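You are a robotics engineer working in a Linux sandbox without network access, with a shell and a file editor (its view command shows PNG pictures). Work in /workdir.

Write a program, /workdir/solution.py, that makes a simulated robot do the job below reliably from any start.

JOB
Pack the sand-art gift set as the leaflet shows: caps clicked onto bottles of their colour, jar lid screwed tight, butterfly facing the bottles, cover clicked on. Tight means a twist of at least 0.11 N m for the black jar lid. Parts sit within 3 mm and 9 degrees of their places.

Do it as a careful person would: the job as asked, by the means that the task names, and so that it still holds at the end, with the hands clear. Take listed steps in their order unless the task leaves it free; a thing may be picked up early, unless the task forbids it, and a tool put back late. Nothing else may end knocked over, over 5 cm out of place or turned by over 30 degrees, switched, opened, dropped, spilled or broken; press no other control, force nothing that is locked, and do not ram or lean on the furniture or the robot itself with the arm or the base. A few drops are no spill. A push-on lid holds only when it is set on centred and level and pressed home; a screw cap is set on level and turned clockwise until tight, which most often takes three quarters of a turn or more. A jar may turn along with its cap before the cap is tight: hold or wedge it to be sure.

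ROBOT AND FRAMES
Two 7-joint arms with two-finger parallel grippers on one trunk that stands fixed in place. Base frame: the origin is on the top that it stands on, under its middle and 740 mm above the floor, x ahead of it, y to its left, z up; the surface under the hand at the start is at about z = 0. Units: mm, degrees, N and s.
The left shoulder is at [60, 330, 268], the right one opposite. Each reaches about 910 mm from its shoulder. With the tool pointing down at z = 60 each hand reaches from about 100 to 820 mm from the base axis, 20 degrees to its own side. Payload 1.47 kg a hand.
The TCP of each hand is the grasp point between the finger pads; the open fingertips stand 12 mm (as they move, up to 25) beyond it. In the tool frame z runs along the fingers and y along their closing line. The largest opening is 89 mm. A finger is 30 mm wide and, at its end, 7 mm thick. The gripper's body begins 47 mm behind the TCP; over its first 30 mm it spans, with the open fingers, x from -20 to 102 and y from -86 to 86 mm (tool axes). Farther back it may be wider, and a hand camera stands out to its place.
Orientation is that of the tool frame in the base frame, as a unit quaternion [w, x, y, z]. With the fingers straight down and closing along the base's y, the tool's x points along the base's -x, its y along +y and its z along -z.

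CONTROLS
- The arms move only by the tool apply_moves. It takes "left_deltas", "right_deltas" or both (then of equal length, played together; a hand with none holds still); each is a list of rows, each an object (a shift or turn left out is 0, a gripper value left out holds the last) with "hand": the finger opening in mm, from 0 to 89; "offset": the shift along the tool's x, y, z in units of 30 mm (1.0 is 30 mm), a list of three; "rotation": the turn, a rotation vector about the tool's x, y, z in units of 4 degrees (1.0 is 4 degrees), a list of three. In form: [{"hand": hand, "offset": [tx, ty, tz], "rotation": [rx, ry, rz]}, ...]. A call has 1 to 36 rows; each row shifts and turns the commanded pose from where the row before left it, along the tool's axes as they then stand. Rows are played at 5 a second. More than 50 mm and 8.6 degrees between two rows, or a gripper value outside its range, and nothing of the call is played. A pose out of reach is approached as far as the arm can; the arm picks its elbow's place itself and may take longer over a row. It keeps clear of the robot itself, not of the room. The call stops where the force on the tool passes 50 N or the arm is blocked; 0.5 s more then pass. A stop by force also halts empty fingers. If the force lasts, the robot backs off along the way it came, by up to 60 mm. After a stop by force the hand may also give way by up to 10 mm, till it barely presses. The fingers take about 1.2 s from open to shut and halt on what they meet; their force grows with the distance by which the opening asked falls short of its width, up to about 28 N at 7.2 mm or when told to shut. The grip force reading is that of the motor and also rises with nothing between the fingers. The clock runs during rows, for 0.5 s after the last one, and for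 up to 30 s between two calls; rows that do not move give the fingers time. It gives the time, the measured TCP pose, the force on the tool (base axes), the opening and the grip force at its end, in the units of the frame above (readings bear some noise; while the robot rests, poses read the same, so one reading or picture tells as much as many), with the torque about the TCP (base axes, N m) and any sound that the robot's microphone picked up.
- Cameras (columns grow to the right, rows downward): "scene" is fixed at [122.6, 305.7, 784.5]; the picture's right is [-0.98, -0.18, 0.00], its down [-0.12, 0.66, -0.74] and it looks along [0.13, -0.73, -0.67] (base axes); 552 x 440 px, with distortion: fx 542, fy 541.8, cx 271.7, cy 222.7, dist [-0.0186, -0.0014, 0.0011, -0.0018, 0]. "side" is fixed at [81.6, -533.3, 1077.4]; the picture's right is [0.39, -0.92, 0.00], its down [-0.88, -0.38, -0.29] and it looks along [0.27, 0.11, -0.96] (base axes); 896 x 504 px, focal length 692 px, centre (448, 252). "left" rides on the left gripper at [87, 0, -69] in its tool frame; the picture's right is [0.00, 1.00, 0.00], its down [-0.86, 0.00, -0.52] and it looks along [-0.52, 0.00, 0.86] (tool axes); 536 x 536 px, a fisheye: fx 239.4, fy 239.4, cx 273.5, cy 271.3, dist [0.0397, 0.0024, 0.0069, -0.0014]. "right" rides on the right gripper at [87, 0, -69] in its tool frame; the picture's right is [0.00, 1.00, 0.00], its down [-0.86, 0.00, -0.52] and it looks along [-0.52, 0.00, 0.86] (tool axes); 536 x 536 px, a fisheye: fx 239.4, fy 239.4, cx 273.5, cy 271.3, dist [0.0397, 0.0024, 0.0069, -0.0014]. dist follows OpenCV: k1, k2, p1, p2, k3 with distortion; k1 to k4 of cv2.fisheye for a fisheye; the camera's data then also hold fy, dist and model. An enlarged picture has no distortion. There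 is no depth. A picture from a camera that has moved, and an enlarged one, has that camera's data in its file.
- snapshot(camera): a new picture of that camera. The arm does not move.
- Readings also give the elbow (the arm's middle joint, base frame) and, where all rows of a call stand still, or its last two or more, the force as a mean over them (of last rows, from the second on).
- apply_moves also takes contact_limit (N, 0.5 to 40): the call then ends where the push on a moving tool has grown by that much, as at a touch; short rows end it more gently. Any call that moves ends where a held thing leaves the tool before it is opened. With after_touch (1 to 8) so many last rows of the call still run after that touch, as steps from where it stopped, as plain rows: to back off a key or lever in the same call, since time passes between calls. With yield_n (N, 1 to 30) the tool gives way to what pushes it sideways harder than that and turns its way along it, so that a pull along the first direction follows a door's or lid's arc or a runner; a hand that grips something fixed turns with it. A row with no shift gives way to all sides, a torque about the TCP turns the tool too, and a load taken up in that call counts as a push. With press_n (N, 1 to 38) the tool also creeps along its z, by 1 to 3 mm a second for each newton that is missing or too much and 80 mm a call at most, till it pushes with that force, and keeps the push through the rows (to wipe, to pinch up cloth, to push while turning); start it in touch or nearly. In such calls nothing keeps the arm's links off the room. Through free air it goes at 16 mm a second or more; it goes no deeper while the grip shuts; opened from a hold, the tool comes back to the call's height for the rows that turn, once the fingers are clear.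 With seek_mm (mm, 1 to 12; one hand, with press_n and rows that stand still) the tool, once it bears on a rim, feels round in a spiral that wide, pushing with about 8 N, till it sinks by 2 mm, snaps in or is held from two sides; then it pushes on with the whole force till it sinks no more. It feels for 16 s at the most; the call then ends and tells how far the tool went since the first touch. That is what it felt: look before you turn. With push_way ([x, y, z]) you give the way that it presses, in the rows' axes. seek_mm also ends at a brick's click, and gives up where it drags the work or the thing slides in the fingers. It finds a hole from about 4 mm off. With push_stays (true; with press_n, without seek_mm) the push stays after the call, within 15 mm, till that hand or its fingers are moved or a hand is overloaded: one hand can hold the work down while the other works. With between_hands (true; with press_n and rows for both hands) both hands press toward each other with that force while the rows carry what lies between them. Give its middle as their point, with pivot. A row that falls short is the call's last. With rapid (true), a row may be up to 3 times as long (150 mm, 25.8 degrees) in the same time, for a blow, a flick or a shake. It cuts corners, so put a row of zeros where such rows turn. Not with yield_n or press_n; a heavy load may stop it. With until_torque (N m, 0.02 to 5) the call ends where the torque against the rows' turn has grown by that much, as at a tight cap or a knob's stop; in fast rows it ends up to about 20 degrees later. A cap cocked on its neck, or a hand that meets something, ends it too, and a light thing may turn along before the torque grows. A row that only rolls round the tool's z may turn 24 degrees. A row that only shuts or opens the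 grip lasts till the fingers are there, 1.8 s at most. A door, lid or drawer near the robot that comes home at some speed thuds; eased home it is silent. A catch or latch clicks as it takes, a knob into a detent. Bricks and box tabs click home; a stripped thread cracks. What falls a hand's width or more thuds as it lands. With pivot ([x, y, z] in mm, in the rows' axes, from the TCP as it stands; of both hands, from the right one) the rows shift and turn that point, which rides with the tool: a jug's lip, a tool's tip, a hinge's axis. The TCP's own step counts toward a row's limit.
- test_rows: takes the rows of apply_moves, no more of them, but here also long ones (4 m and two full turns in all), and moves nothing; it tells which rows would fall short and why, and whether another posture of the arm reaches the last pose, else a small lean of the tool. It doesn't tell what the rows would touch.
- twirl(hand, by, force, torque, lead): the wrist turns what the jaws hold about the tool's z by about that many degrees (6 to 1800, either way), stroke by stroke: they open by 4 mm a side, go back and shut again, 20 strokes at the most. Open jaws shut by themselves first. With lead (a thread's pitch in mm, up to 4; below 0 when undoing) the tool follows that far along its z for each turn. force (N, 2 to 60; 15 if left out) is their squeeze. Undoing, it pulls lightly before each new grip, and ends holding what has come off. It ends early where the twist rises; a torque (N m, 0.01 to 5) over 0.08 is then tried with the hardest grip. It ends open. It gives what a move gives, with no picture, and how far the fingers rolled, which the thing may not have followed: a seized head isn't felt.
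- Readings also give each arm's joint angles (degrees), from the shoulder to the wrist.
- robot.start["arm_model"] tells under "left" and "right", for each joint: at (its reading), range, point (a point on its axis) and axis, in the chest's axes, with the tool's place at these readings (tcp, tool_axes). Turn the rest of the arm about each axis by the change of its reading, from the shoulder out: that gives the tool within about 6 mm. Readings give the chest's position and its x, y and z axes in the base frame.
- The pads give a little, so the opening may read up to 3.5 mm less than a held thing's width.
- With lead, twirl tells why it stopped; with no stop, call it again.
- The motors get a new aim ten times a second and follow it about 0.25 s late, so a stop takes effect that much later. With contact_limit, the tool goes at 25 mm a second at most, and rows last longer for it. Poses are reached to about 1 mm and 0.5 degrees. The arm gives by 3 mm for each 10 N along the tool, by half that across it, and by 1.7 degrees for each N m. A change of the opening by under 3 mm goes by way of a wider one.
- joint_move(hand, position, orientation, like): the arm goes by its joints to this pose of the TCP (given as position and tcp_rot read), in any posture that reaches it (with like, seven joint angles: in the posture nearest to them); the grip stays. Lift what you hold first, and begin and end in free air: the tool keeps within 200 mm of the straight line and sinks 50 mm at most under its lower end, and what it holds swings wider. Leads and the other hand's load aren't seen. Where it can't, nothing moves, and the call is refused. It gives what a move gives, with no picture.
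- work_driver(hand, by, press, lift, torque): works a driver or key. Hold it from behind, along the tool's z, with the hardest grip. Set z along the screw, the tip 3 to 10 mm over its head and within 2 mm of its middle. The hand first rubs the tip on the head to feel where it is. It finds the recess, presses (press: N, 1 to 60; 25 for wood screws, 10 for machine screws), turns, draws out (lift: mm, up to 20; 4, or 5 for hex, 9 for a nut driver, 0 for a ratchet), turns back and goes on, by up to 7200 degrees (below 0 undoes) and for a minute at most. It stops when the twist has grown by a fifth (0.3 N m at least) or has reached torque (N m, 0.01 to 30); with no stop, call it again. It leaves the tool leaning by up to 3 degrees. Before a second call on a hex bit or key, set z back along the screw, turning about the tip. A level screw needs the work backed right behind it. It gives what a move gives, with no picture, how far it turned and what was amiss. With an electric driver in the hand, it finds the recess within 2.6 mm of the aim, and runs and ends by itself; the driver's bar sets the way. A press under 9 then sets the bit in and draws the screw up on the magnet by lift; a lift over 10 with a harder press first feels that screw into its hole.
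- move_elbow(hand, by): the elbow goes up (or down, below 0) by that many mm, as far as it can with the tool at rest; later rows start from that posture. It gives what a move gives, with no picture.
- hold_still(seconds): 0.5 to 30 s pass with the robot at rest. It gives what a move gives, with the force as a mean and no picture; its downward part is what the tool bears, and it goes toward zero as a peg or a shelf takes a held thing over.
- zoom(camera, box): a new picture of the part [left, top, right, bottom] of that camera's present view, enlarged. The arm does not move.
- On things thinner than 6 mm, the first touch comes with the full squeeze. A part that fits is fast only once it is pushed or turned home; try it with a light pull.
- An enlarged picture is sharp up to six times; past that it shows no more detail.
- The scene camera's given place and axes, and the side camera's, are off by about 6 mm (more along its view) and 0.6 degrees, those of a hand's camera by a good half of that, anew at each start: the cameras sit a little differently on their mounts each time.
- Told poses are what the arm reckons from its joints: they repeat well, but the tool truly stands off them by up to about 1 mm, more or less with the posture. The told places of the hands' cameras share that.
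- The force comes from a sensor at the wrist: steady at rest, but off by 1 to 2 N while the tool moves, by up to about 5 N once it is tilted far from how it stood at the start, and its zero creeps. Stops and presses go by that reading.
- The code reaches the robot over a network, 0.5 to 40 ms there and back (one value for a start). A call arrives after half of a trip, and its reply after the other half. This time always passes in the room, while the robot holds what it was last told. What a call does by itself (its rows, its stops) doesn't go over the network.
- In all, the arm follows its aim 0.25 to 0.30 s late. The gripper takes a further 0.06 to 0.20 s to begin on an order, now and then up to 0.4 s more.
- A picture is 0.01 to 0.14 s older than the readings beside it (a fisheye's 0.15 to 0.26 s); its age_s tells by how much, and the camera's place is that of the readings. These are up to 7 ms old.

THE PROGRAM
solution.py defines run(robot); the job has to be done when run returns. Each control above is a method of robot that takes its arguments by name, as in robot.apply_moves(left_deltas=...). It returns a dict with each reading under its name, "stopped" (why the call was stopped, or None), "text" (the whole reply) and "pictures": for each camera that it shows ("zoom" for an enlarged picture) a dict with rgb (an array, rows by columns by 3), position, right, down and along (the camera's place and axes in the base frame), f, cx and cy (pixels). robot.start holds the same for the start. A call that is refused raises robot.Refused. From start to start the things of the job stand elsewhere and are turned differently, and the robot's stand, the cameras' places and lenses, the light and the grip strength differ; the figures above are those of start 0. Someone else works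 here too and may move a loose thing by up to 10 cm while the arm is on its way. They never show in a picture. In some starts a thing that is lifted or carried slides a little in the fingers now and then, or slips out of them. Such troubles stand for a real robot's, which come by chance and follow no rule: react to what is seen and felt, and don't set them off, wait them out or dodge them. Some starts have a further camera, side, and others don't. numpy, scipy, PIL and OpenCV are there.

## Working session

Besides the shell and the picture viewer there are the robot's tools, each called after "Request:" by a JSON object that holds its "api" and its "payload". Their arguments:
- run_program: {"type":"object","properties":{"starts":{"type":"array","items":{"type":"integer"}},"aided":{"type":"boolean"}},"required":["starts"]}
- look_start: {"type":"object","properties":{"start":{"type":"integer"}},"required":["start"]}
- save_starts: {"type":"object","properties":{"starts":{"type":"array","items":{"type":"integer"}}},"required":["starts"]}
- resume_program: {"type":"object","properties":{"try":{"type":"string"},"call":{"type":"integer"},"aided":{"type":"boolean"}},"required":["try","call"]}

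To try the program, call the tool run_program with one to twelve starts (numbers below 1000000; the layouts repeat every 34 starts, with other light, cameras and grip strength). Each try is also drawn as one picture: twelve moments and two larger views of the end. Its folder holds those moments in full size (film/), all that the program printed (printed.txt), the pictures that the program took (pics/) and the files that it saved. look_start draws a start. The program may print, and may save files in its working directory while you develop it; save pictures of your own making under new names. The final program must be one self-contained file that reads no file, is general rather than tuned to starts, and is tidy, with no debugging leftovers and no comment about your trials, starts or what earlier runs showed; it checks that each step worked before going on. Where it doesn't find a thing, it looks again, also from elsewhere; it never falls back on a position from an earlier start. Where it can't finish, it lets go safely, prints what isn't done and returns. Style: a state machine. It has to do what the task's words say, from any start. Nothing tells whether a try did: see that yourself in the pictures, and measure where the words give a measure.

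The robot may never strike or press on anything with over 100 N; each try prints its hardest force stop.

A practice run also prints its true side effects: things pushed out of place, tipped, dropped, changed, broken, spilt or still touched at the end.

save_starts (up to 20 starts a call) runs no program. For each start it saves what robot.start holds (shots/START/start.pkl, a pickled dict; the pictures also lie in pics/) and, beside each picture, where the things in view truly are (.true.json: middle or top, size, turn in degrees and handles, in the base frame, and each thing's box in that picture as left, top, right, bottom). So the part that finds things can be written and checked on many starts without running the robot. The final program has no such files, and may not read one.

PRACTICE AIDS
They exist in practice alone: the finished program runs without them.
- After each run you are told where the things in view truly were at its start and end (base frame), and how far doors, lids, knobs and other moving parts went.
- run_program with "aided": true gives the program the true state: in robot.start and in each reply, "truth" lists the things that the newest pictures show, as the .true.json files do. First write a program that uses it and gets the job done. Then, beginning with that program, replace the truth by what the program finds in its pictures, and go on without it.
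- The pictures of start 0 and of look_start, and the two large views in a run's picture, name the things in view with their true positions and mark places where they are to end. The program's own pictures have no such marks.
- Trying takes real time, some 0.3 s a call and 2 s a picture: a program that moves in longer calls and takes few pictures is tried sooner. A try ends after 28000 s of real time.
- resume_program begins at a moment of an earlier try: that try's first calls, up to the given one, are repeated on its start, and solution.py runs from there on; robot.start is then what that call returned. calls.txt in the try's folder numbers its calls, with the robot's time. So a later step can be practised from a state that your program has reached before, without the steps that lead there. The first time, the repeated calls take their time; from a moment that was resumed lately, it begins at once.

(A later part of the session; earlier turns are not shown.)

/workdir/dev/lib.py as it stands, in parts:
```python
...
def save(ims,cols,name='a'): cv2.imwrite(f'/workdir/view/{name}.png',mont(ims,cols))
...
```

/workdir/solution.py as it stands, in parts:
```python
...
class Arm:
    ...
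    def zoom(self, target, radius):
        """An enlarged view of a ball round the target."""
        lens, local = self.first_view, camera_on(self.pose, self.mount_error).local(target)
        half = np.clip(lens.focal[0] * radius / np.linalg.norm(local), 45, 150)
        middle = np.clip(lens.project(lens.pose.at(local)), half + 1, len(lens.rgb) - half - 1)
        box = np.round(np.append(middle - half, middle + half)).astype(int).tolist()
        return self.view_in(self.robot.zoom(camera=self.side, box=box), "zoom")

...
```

View /tmp/m_last.png

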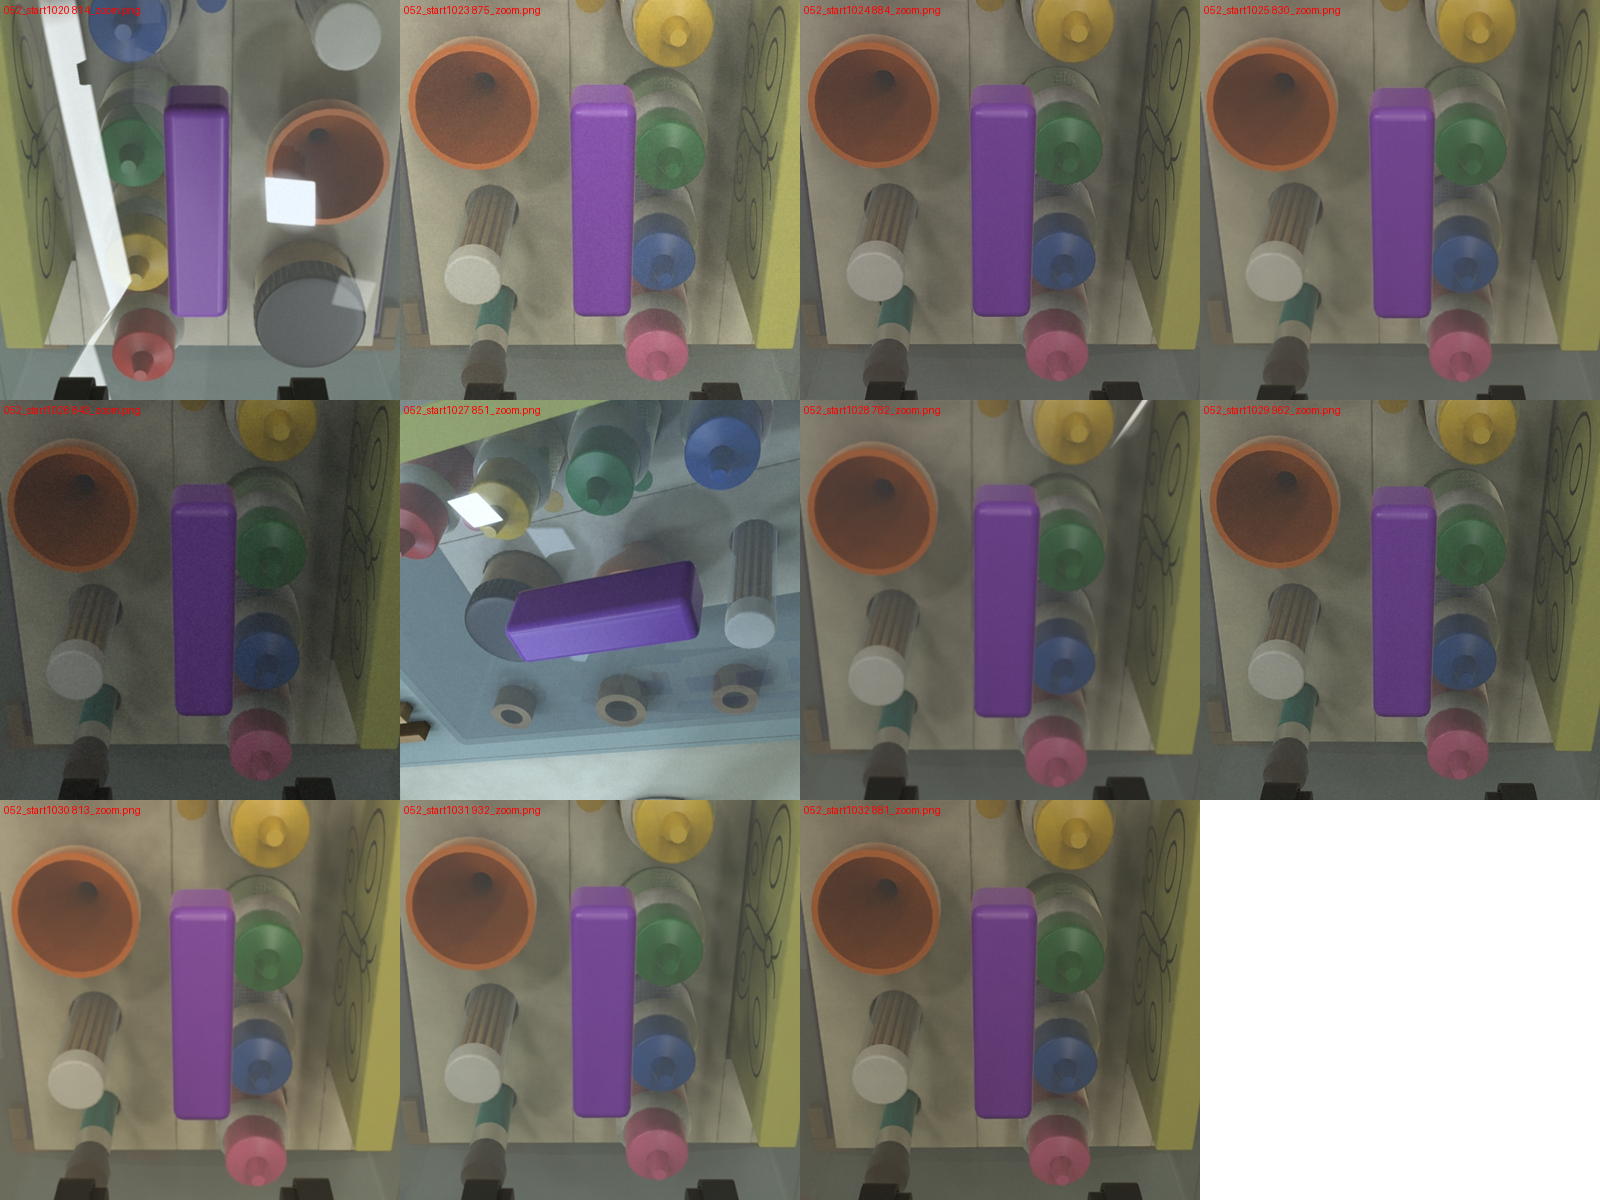

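View /workdir/runs/052_start1032/film.png

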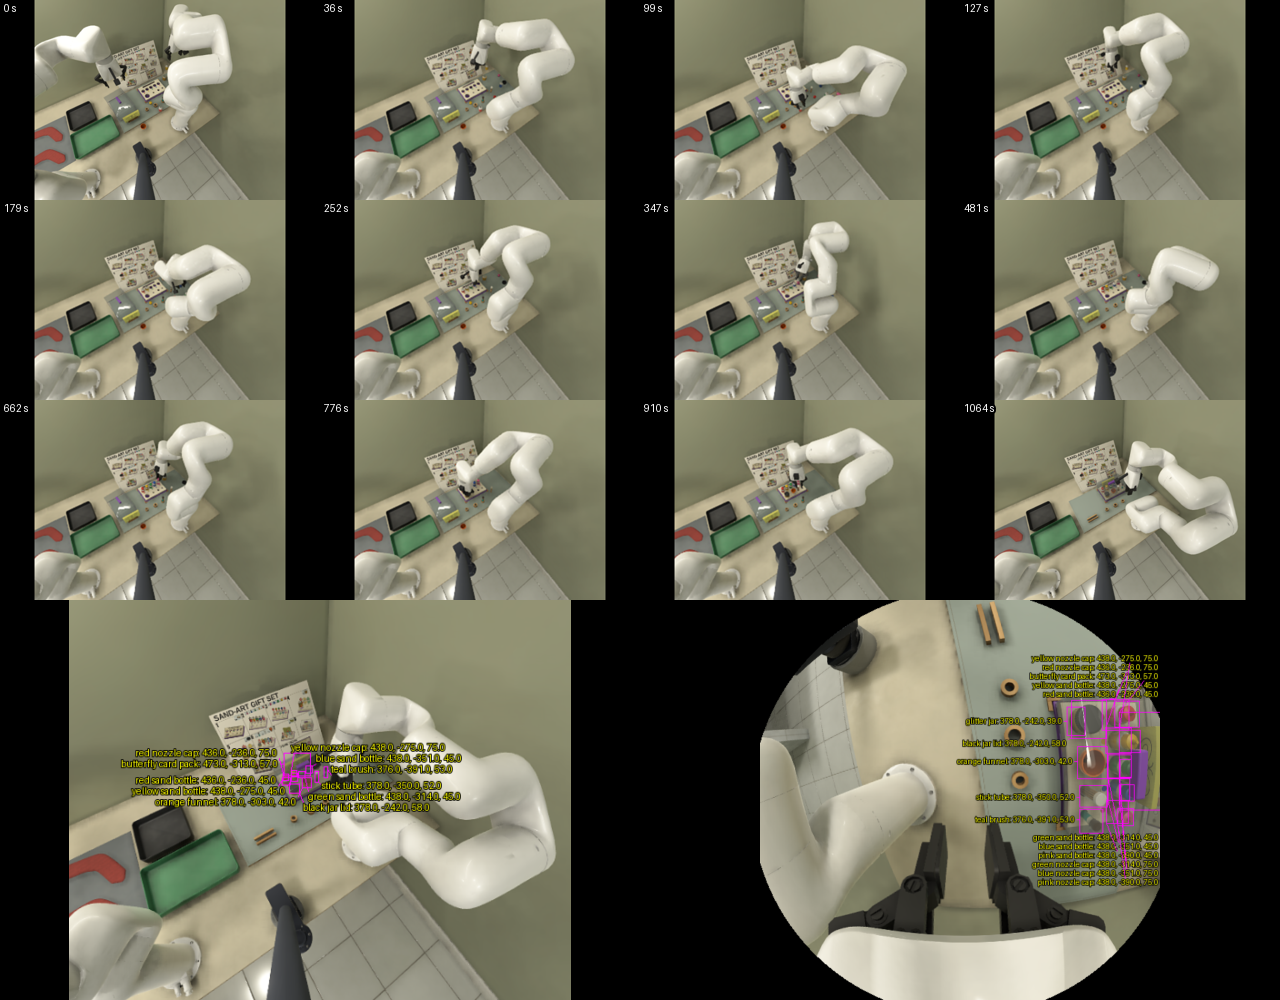

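```bash
cd /workdir && cat > /tmp/mont2.py <<'E'
import glob,os
from PIL import Image, ImageDraw
runs=sorted(glob.glob('runs/052_start*'))
def sheet(ims,name,w,h,cols):
    rows=(len(ims)+cols-1)//cols
    M=Image.new('RGB',(cols*w,rows*h),'white')
    for i,(lab,im) in enumerate(ims):
        im=im.convert('RGB'); im.thumbnail((w,h))
        ImageDraw.Draw(im).text((4,4),lab,fill=(255,0,0))
        M.paste(im,((i%cols)*w,(i//cols)*h))
    M.save(name)
z=sorted(glob.glob('runs/052_start1027/pics/*zoom.png'),key=lambda p:int(os.path.basename(p).split('_')[0]))[-16:]
sheet([(os.path.basename(p),Image.open(p)) for p in z],'/tmp/m_1027.png',360,360,4)
sheet([(os.path.basename(r),Image.open(r+'/film.png').crop((0,600,1280,1000))) for r in runs],'/tmp/m_end.png',900,282,2)
E
python3 /tmp/mont2.py; cmp solution.py runs/052_start1032/solution.py && echo "solution.py is the one that ran"; grep -nE "open\(|truth|pickle|imwrite|\.save\(|start [0-9]|TODO|debug" solution.py
```

```text
solution.py is the one that ran
```

View /tmp/m_1027.png

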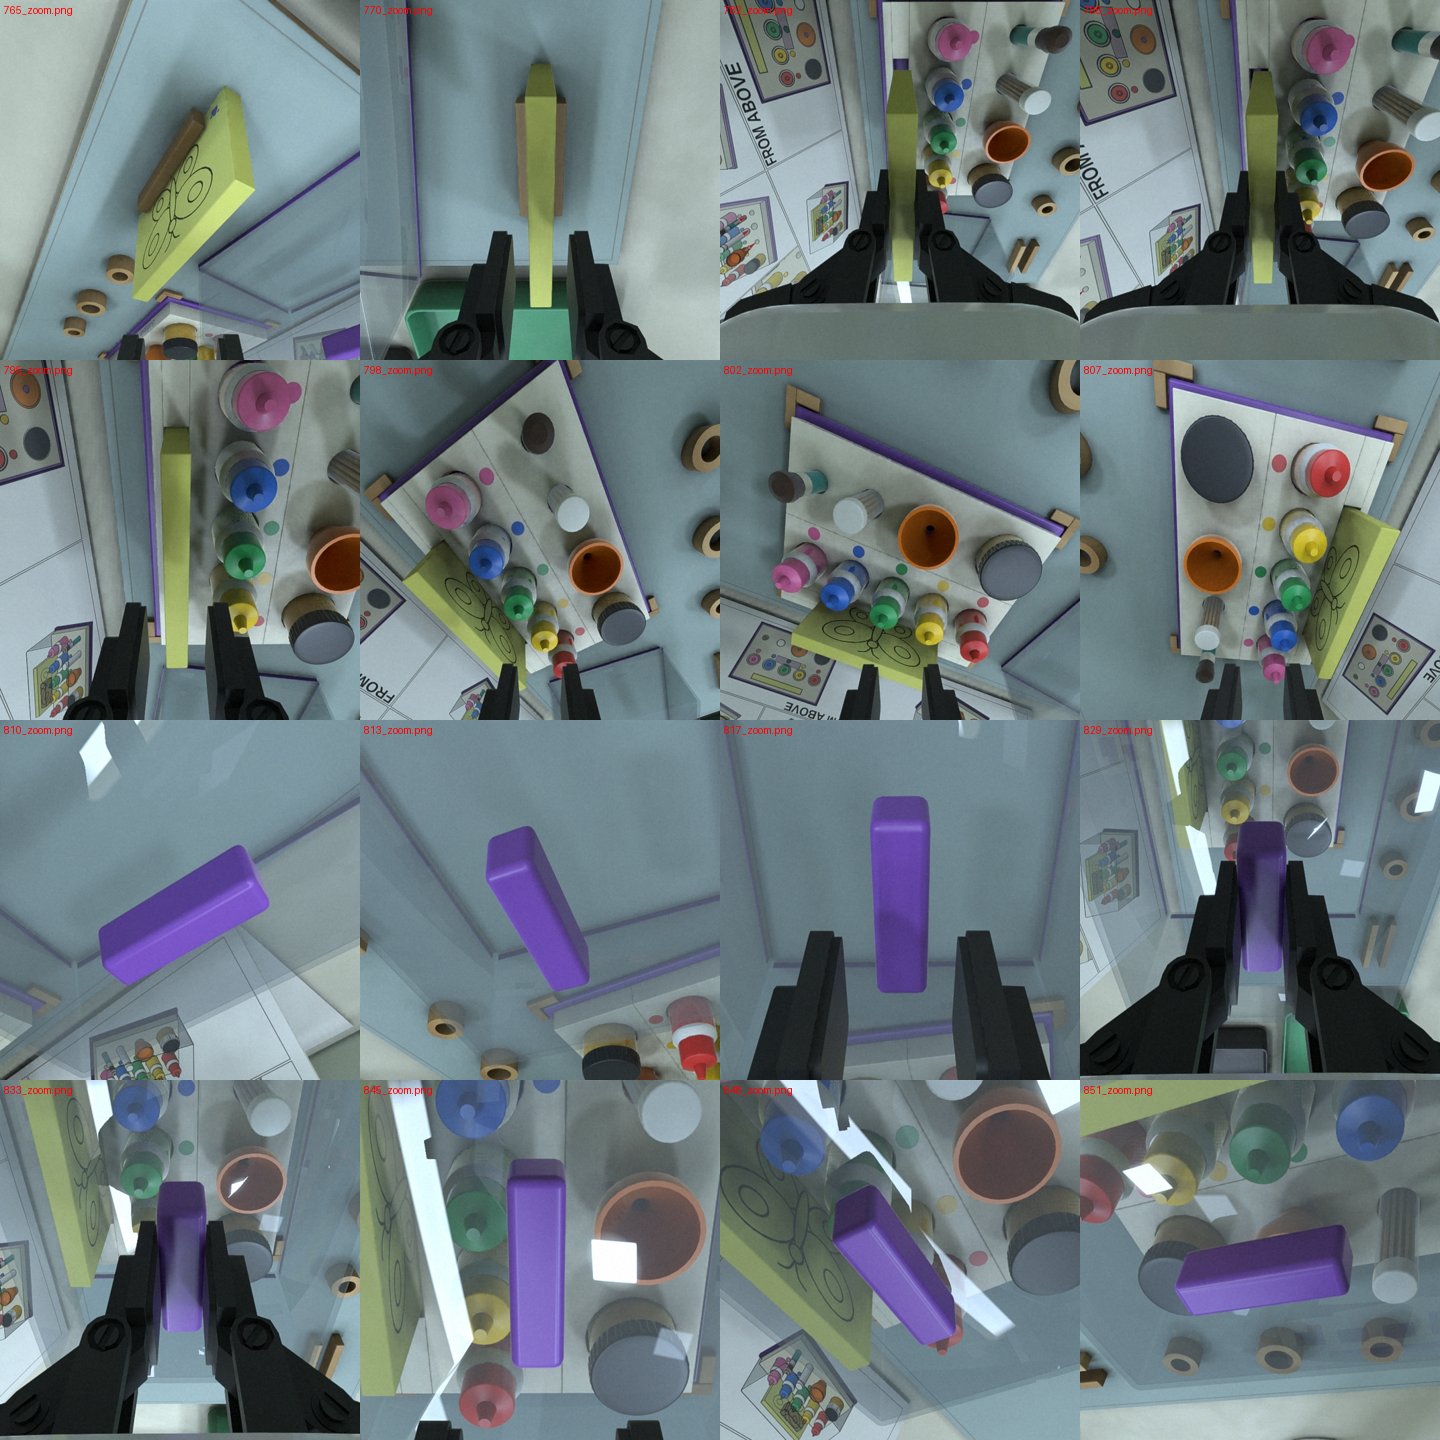

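View /tmp/m_end.png

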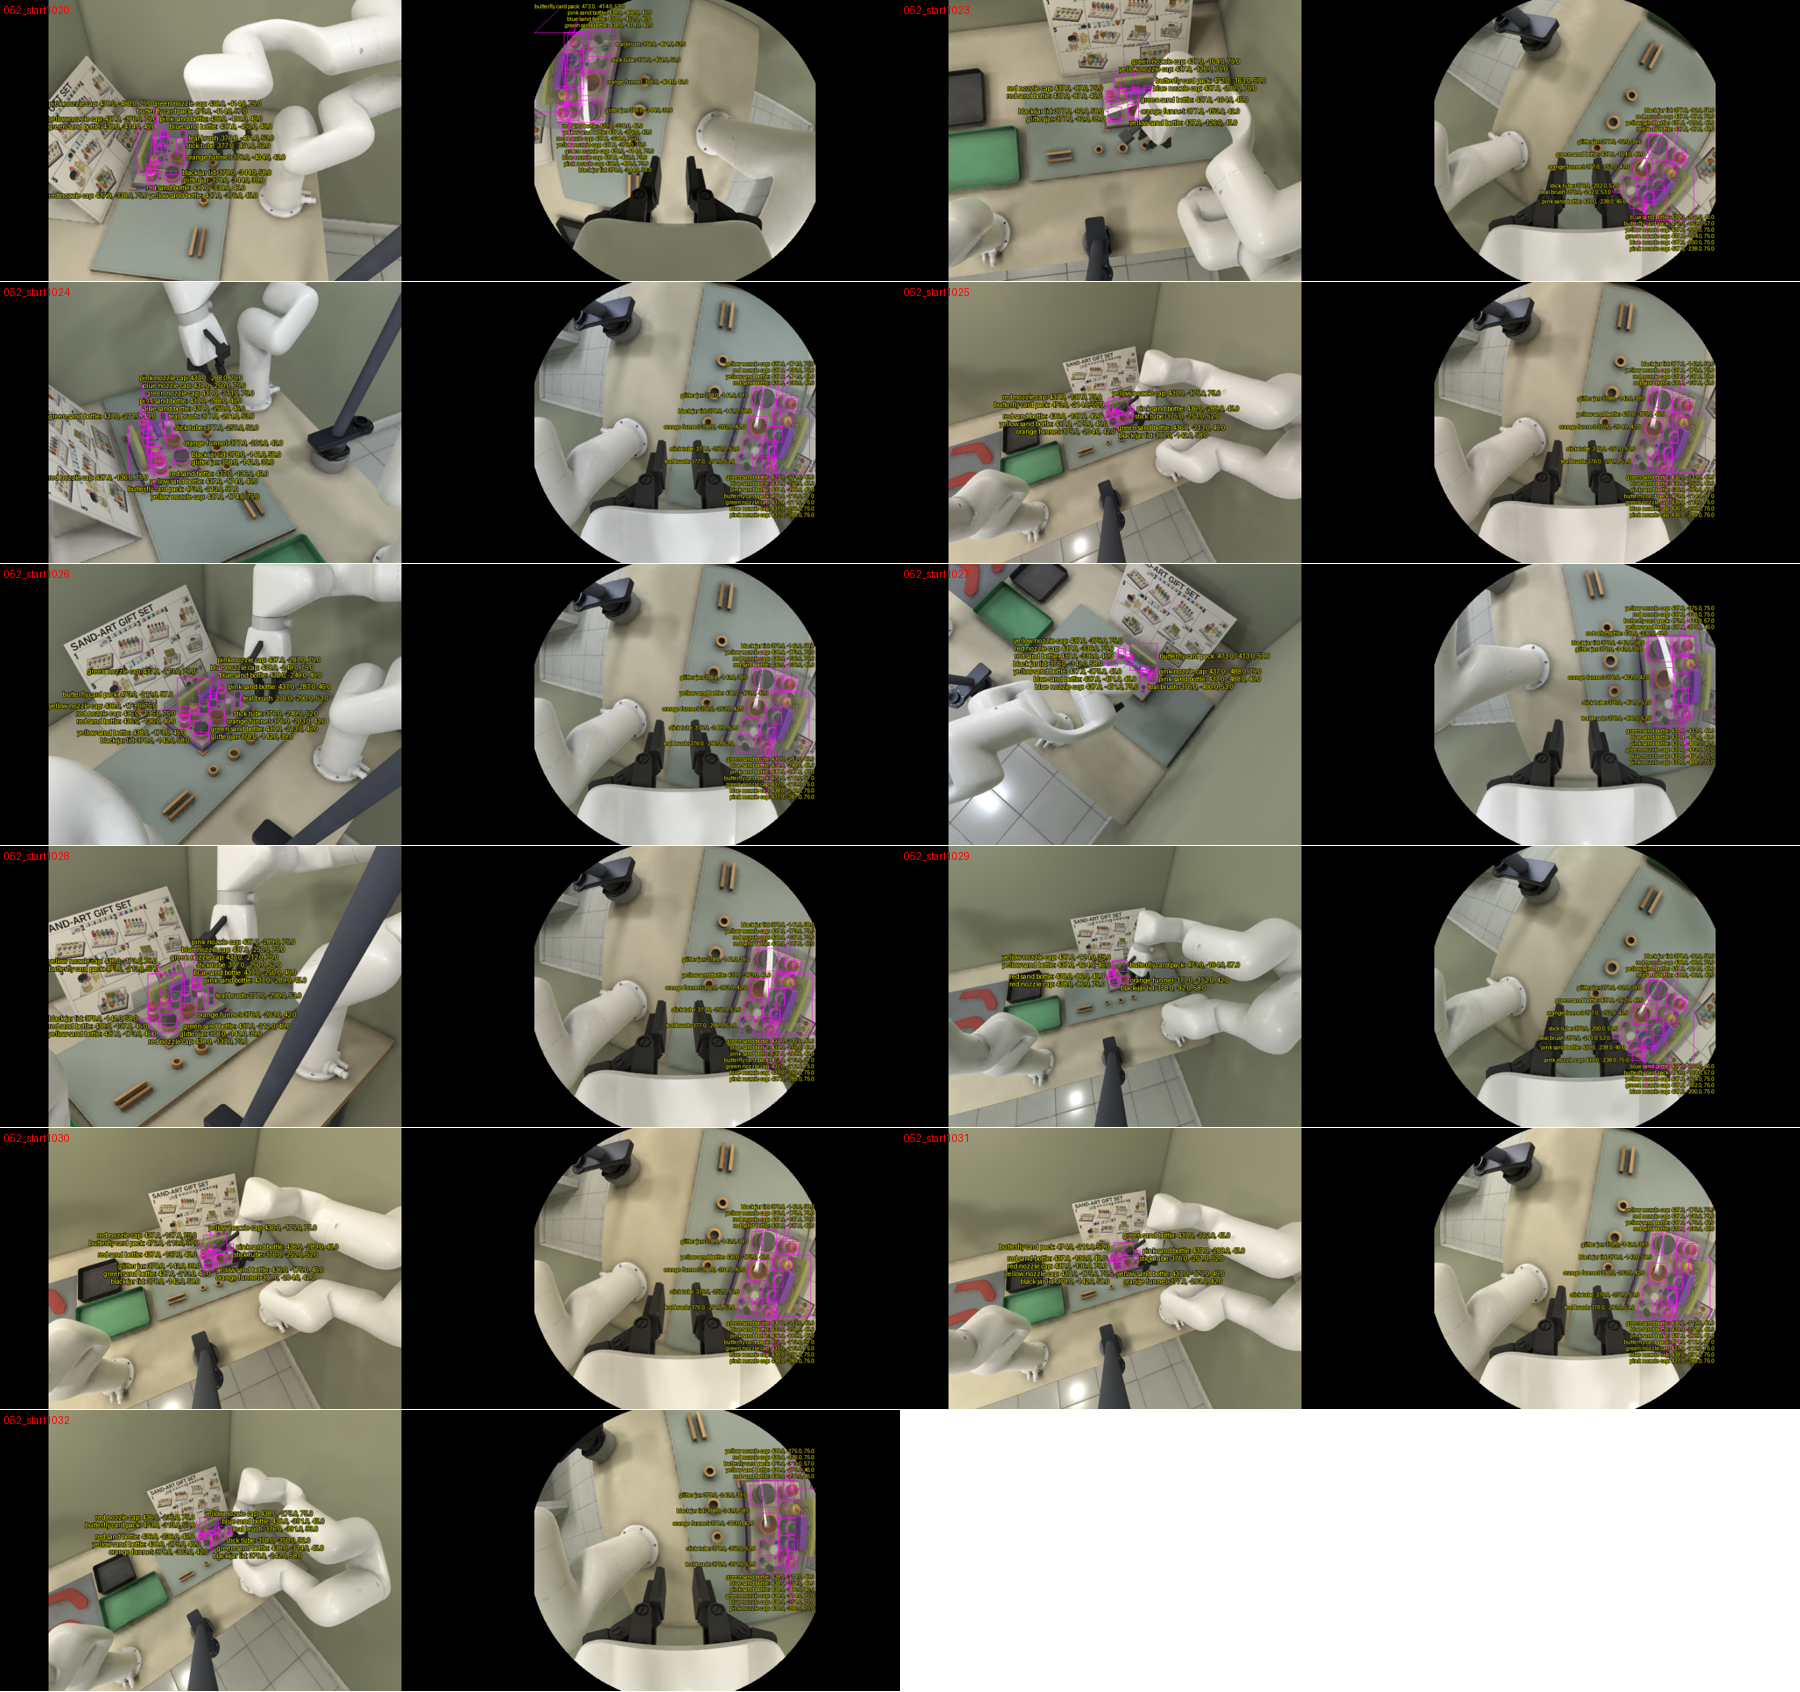

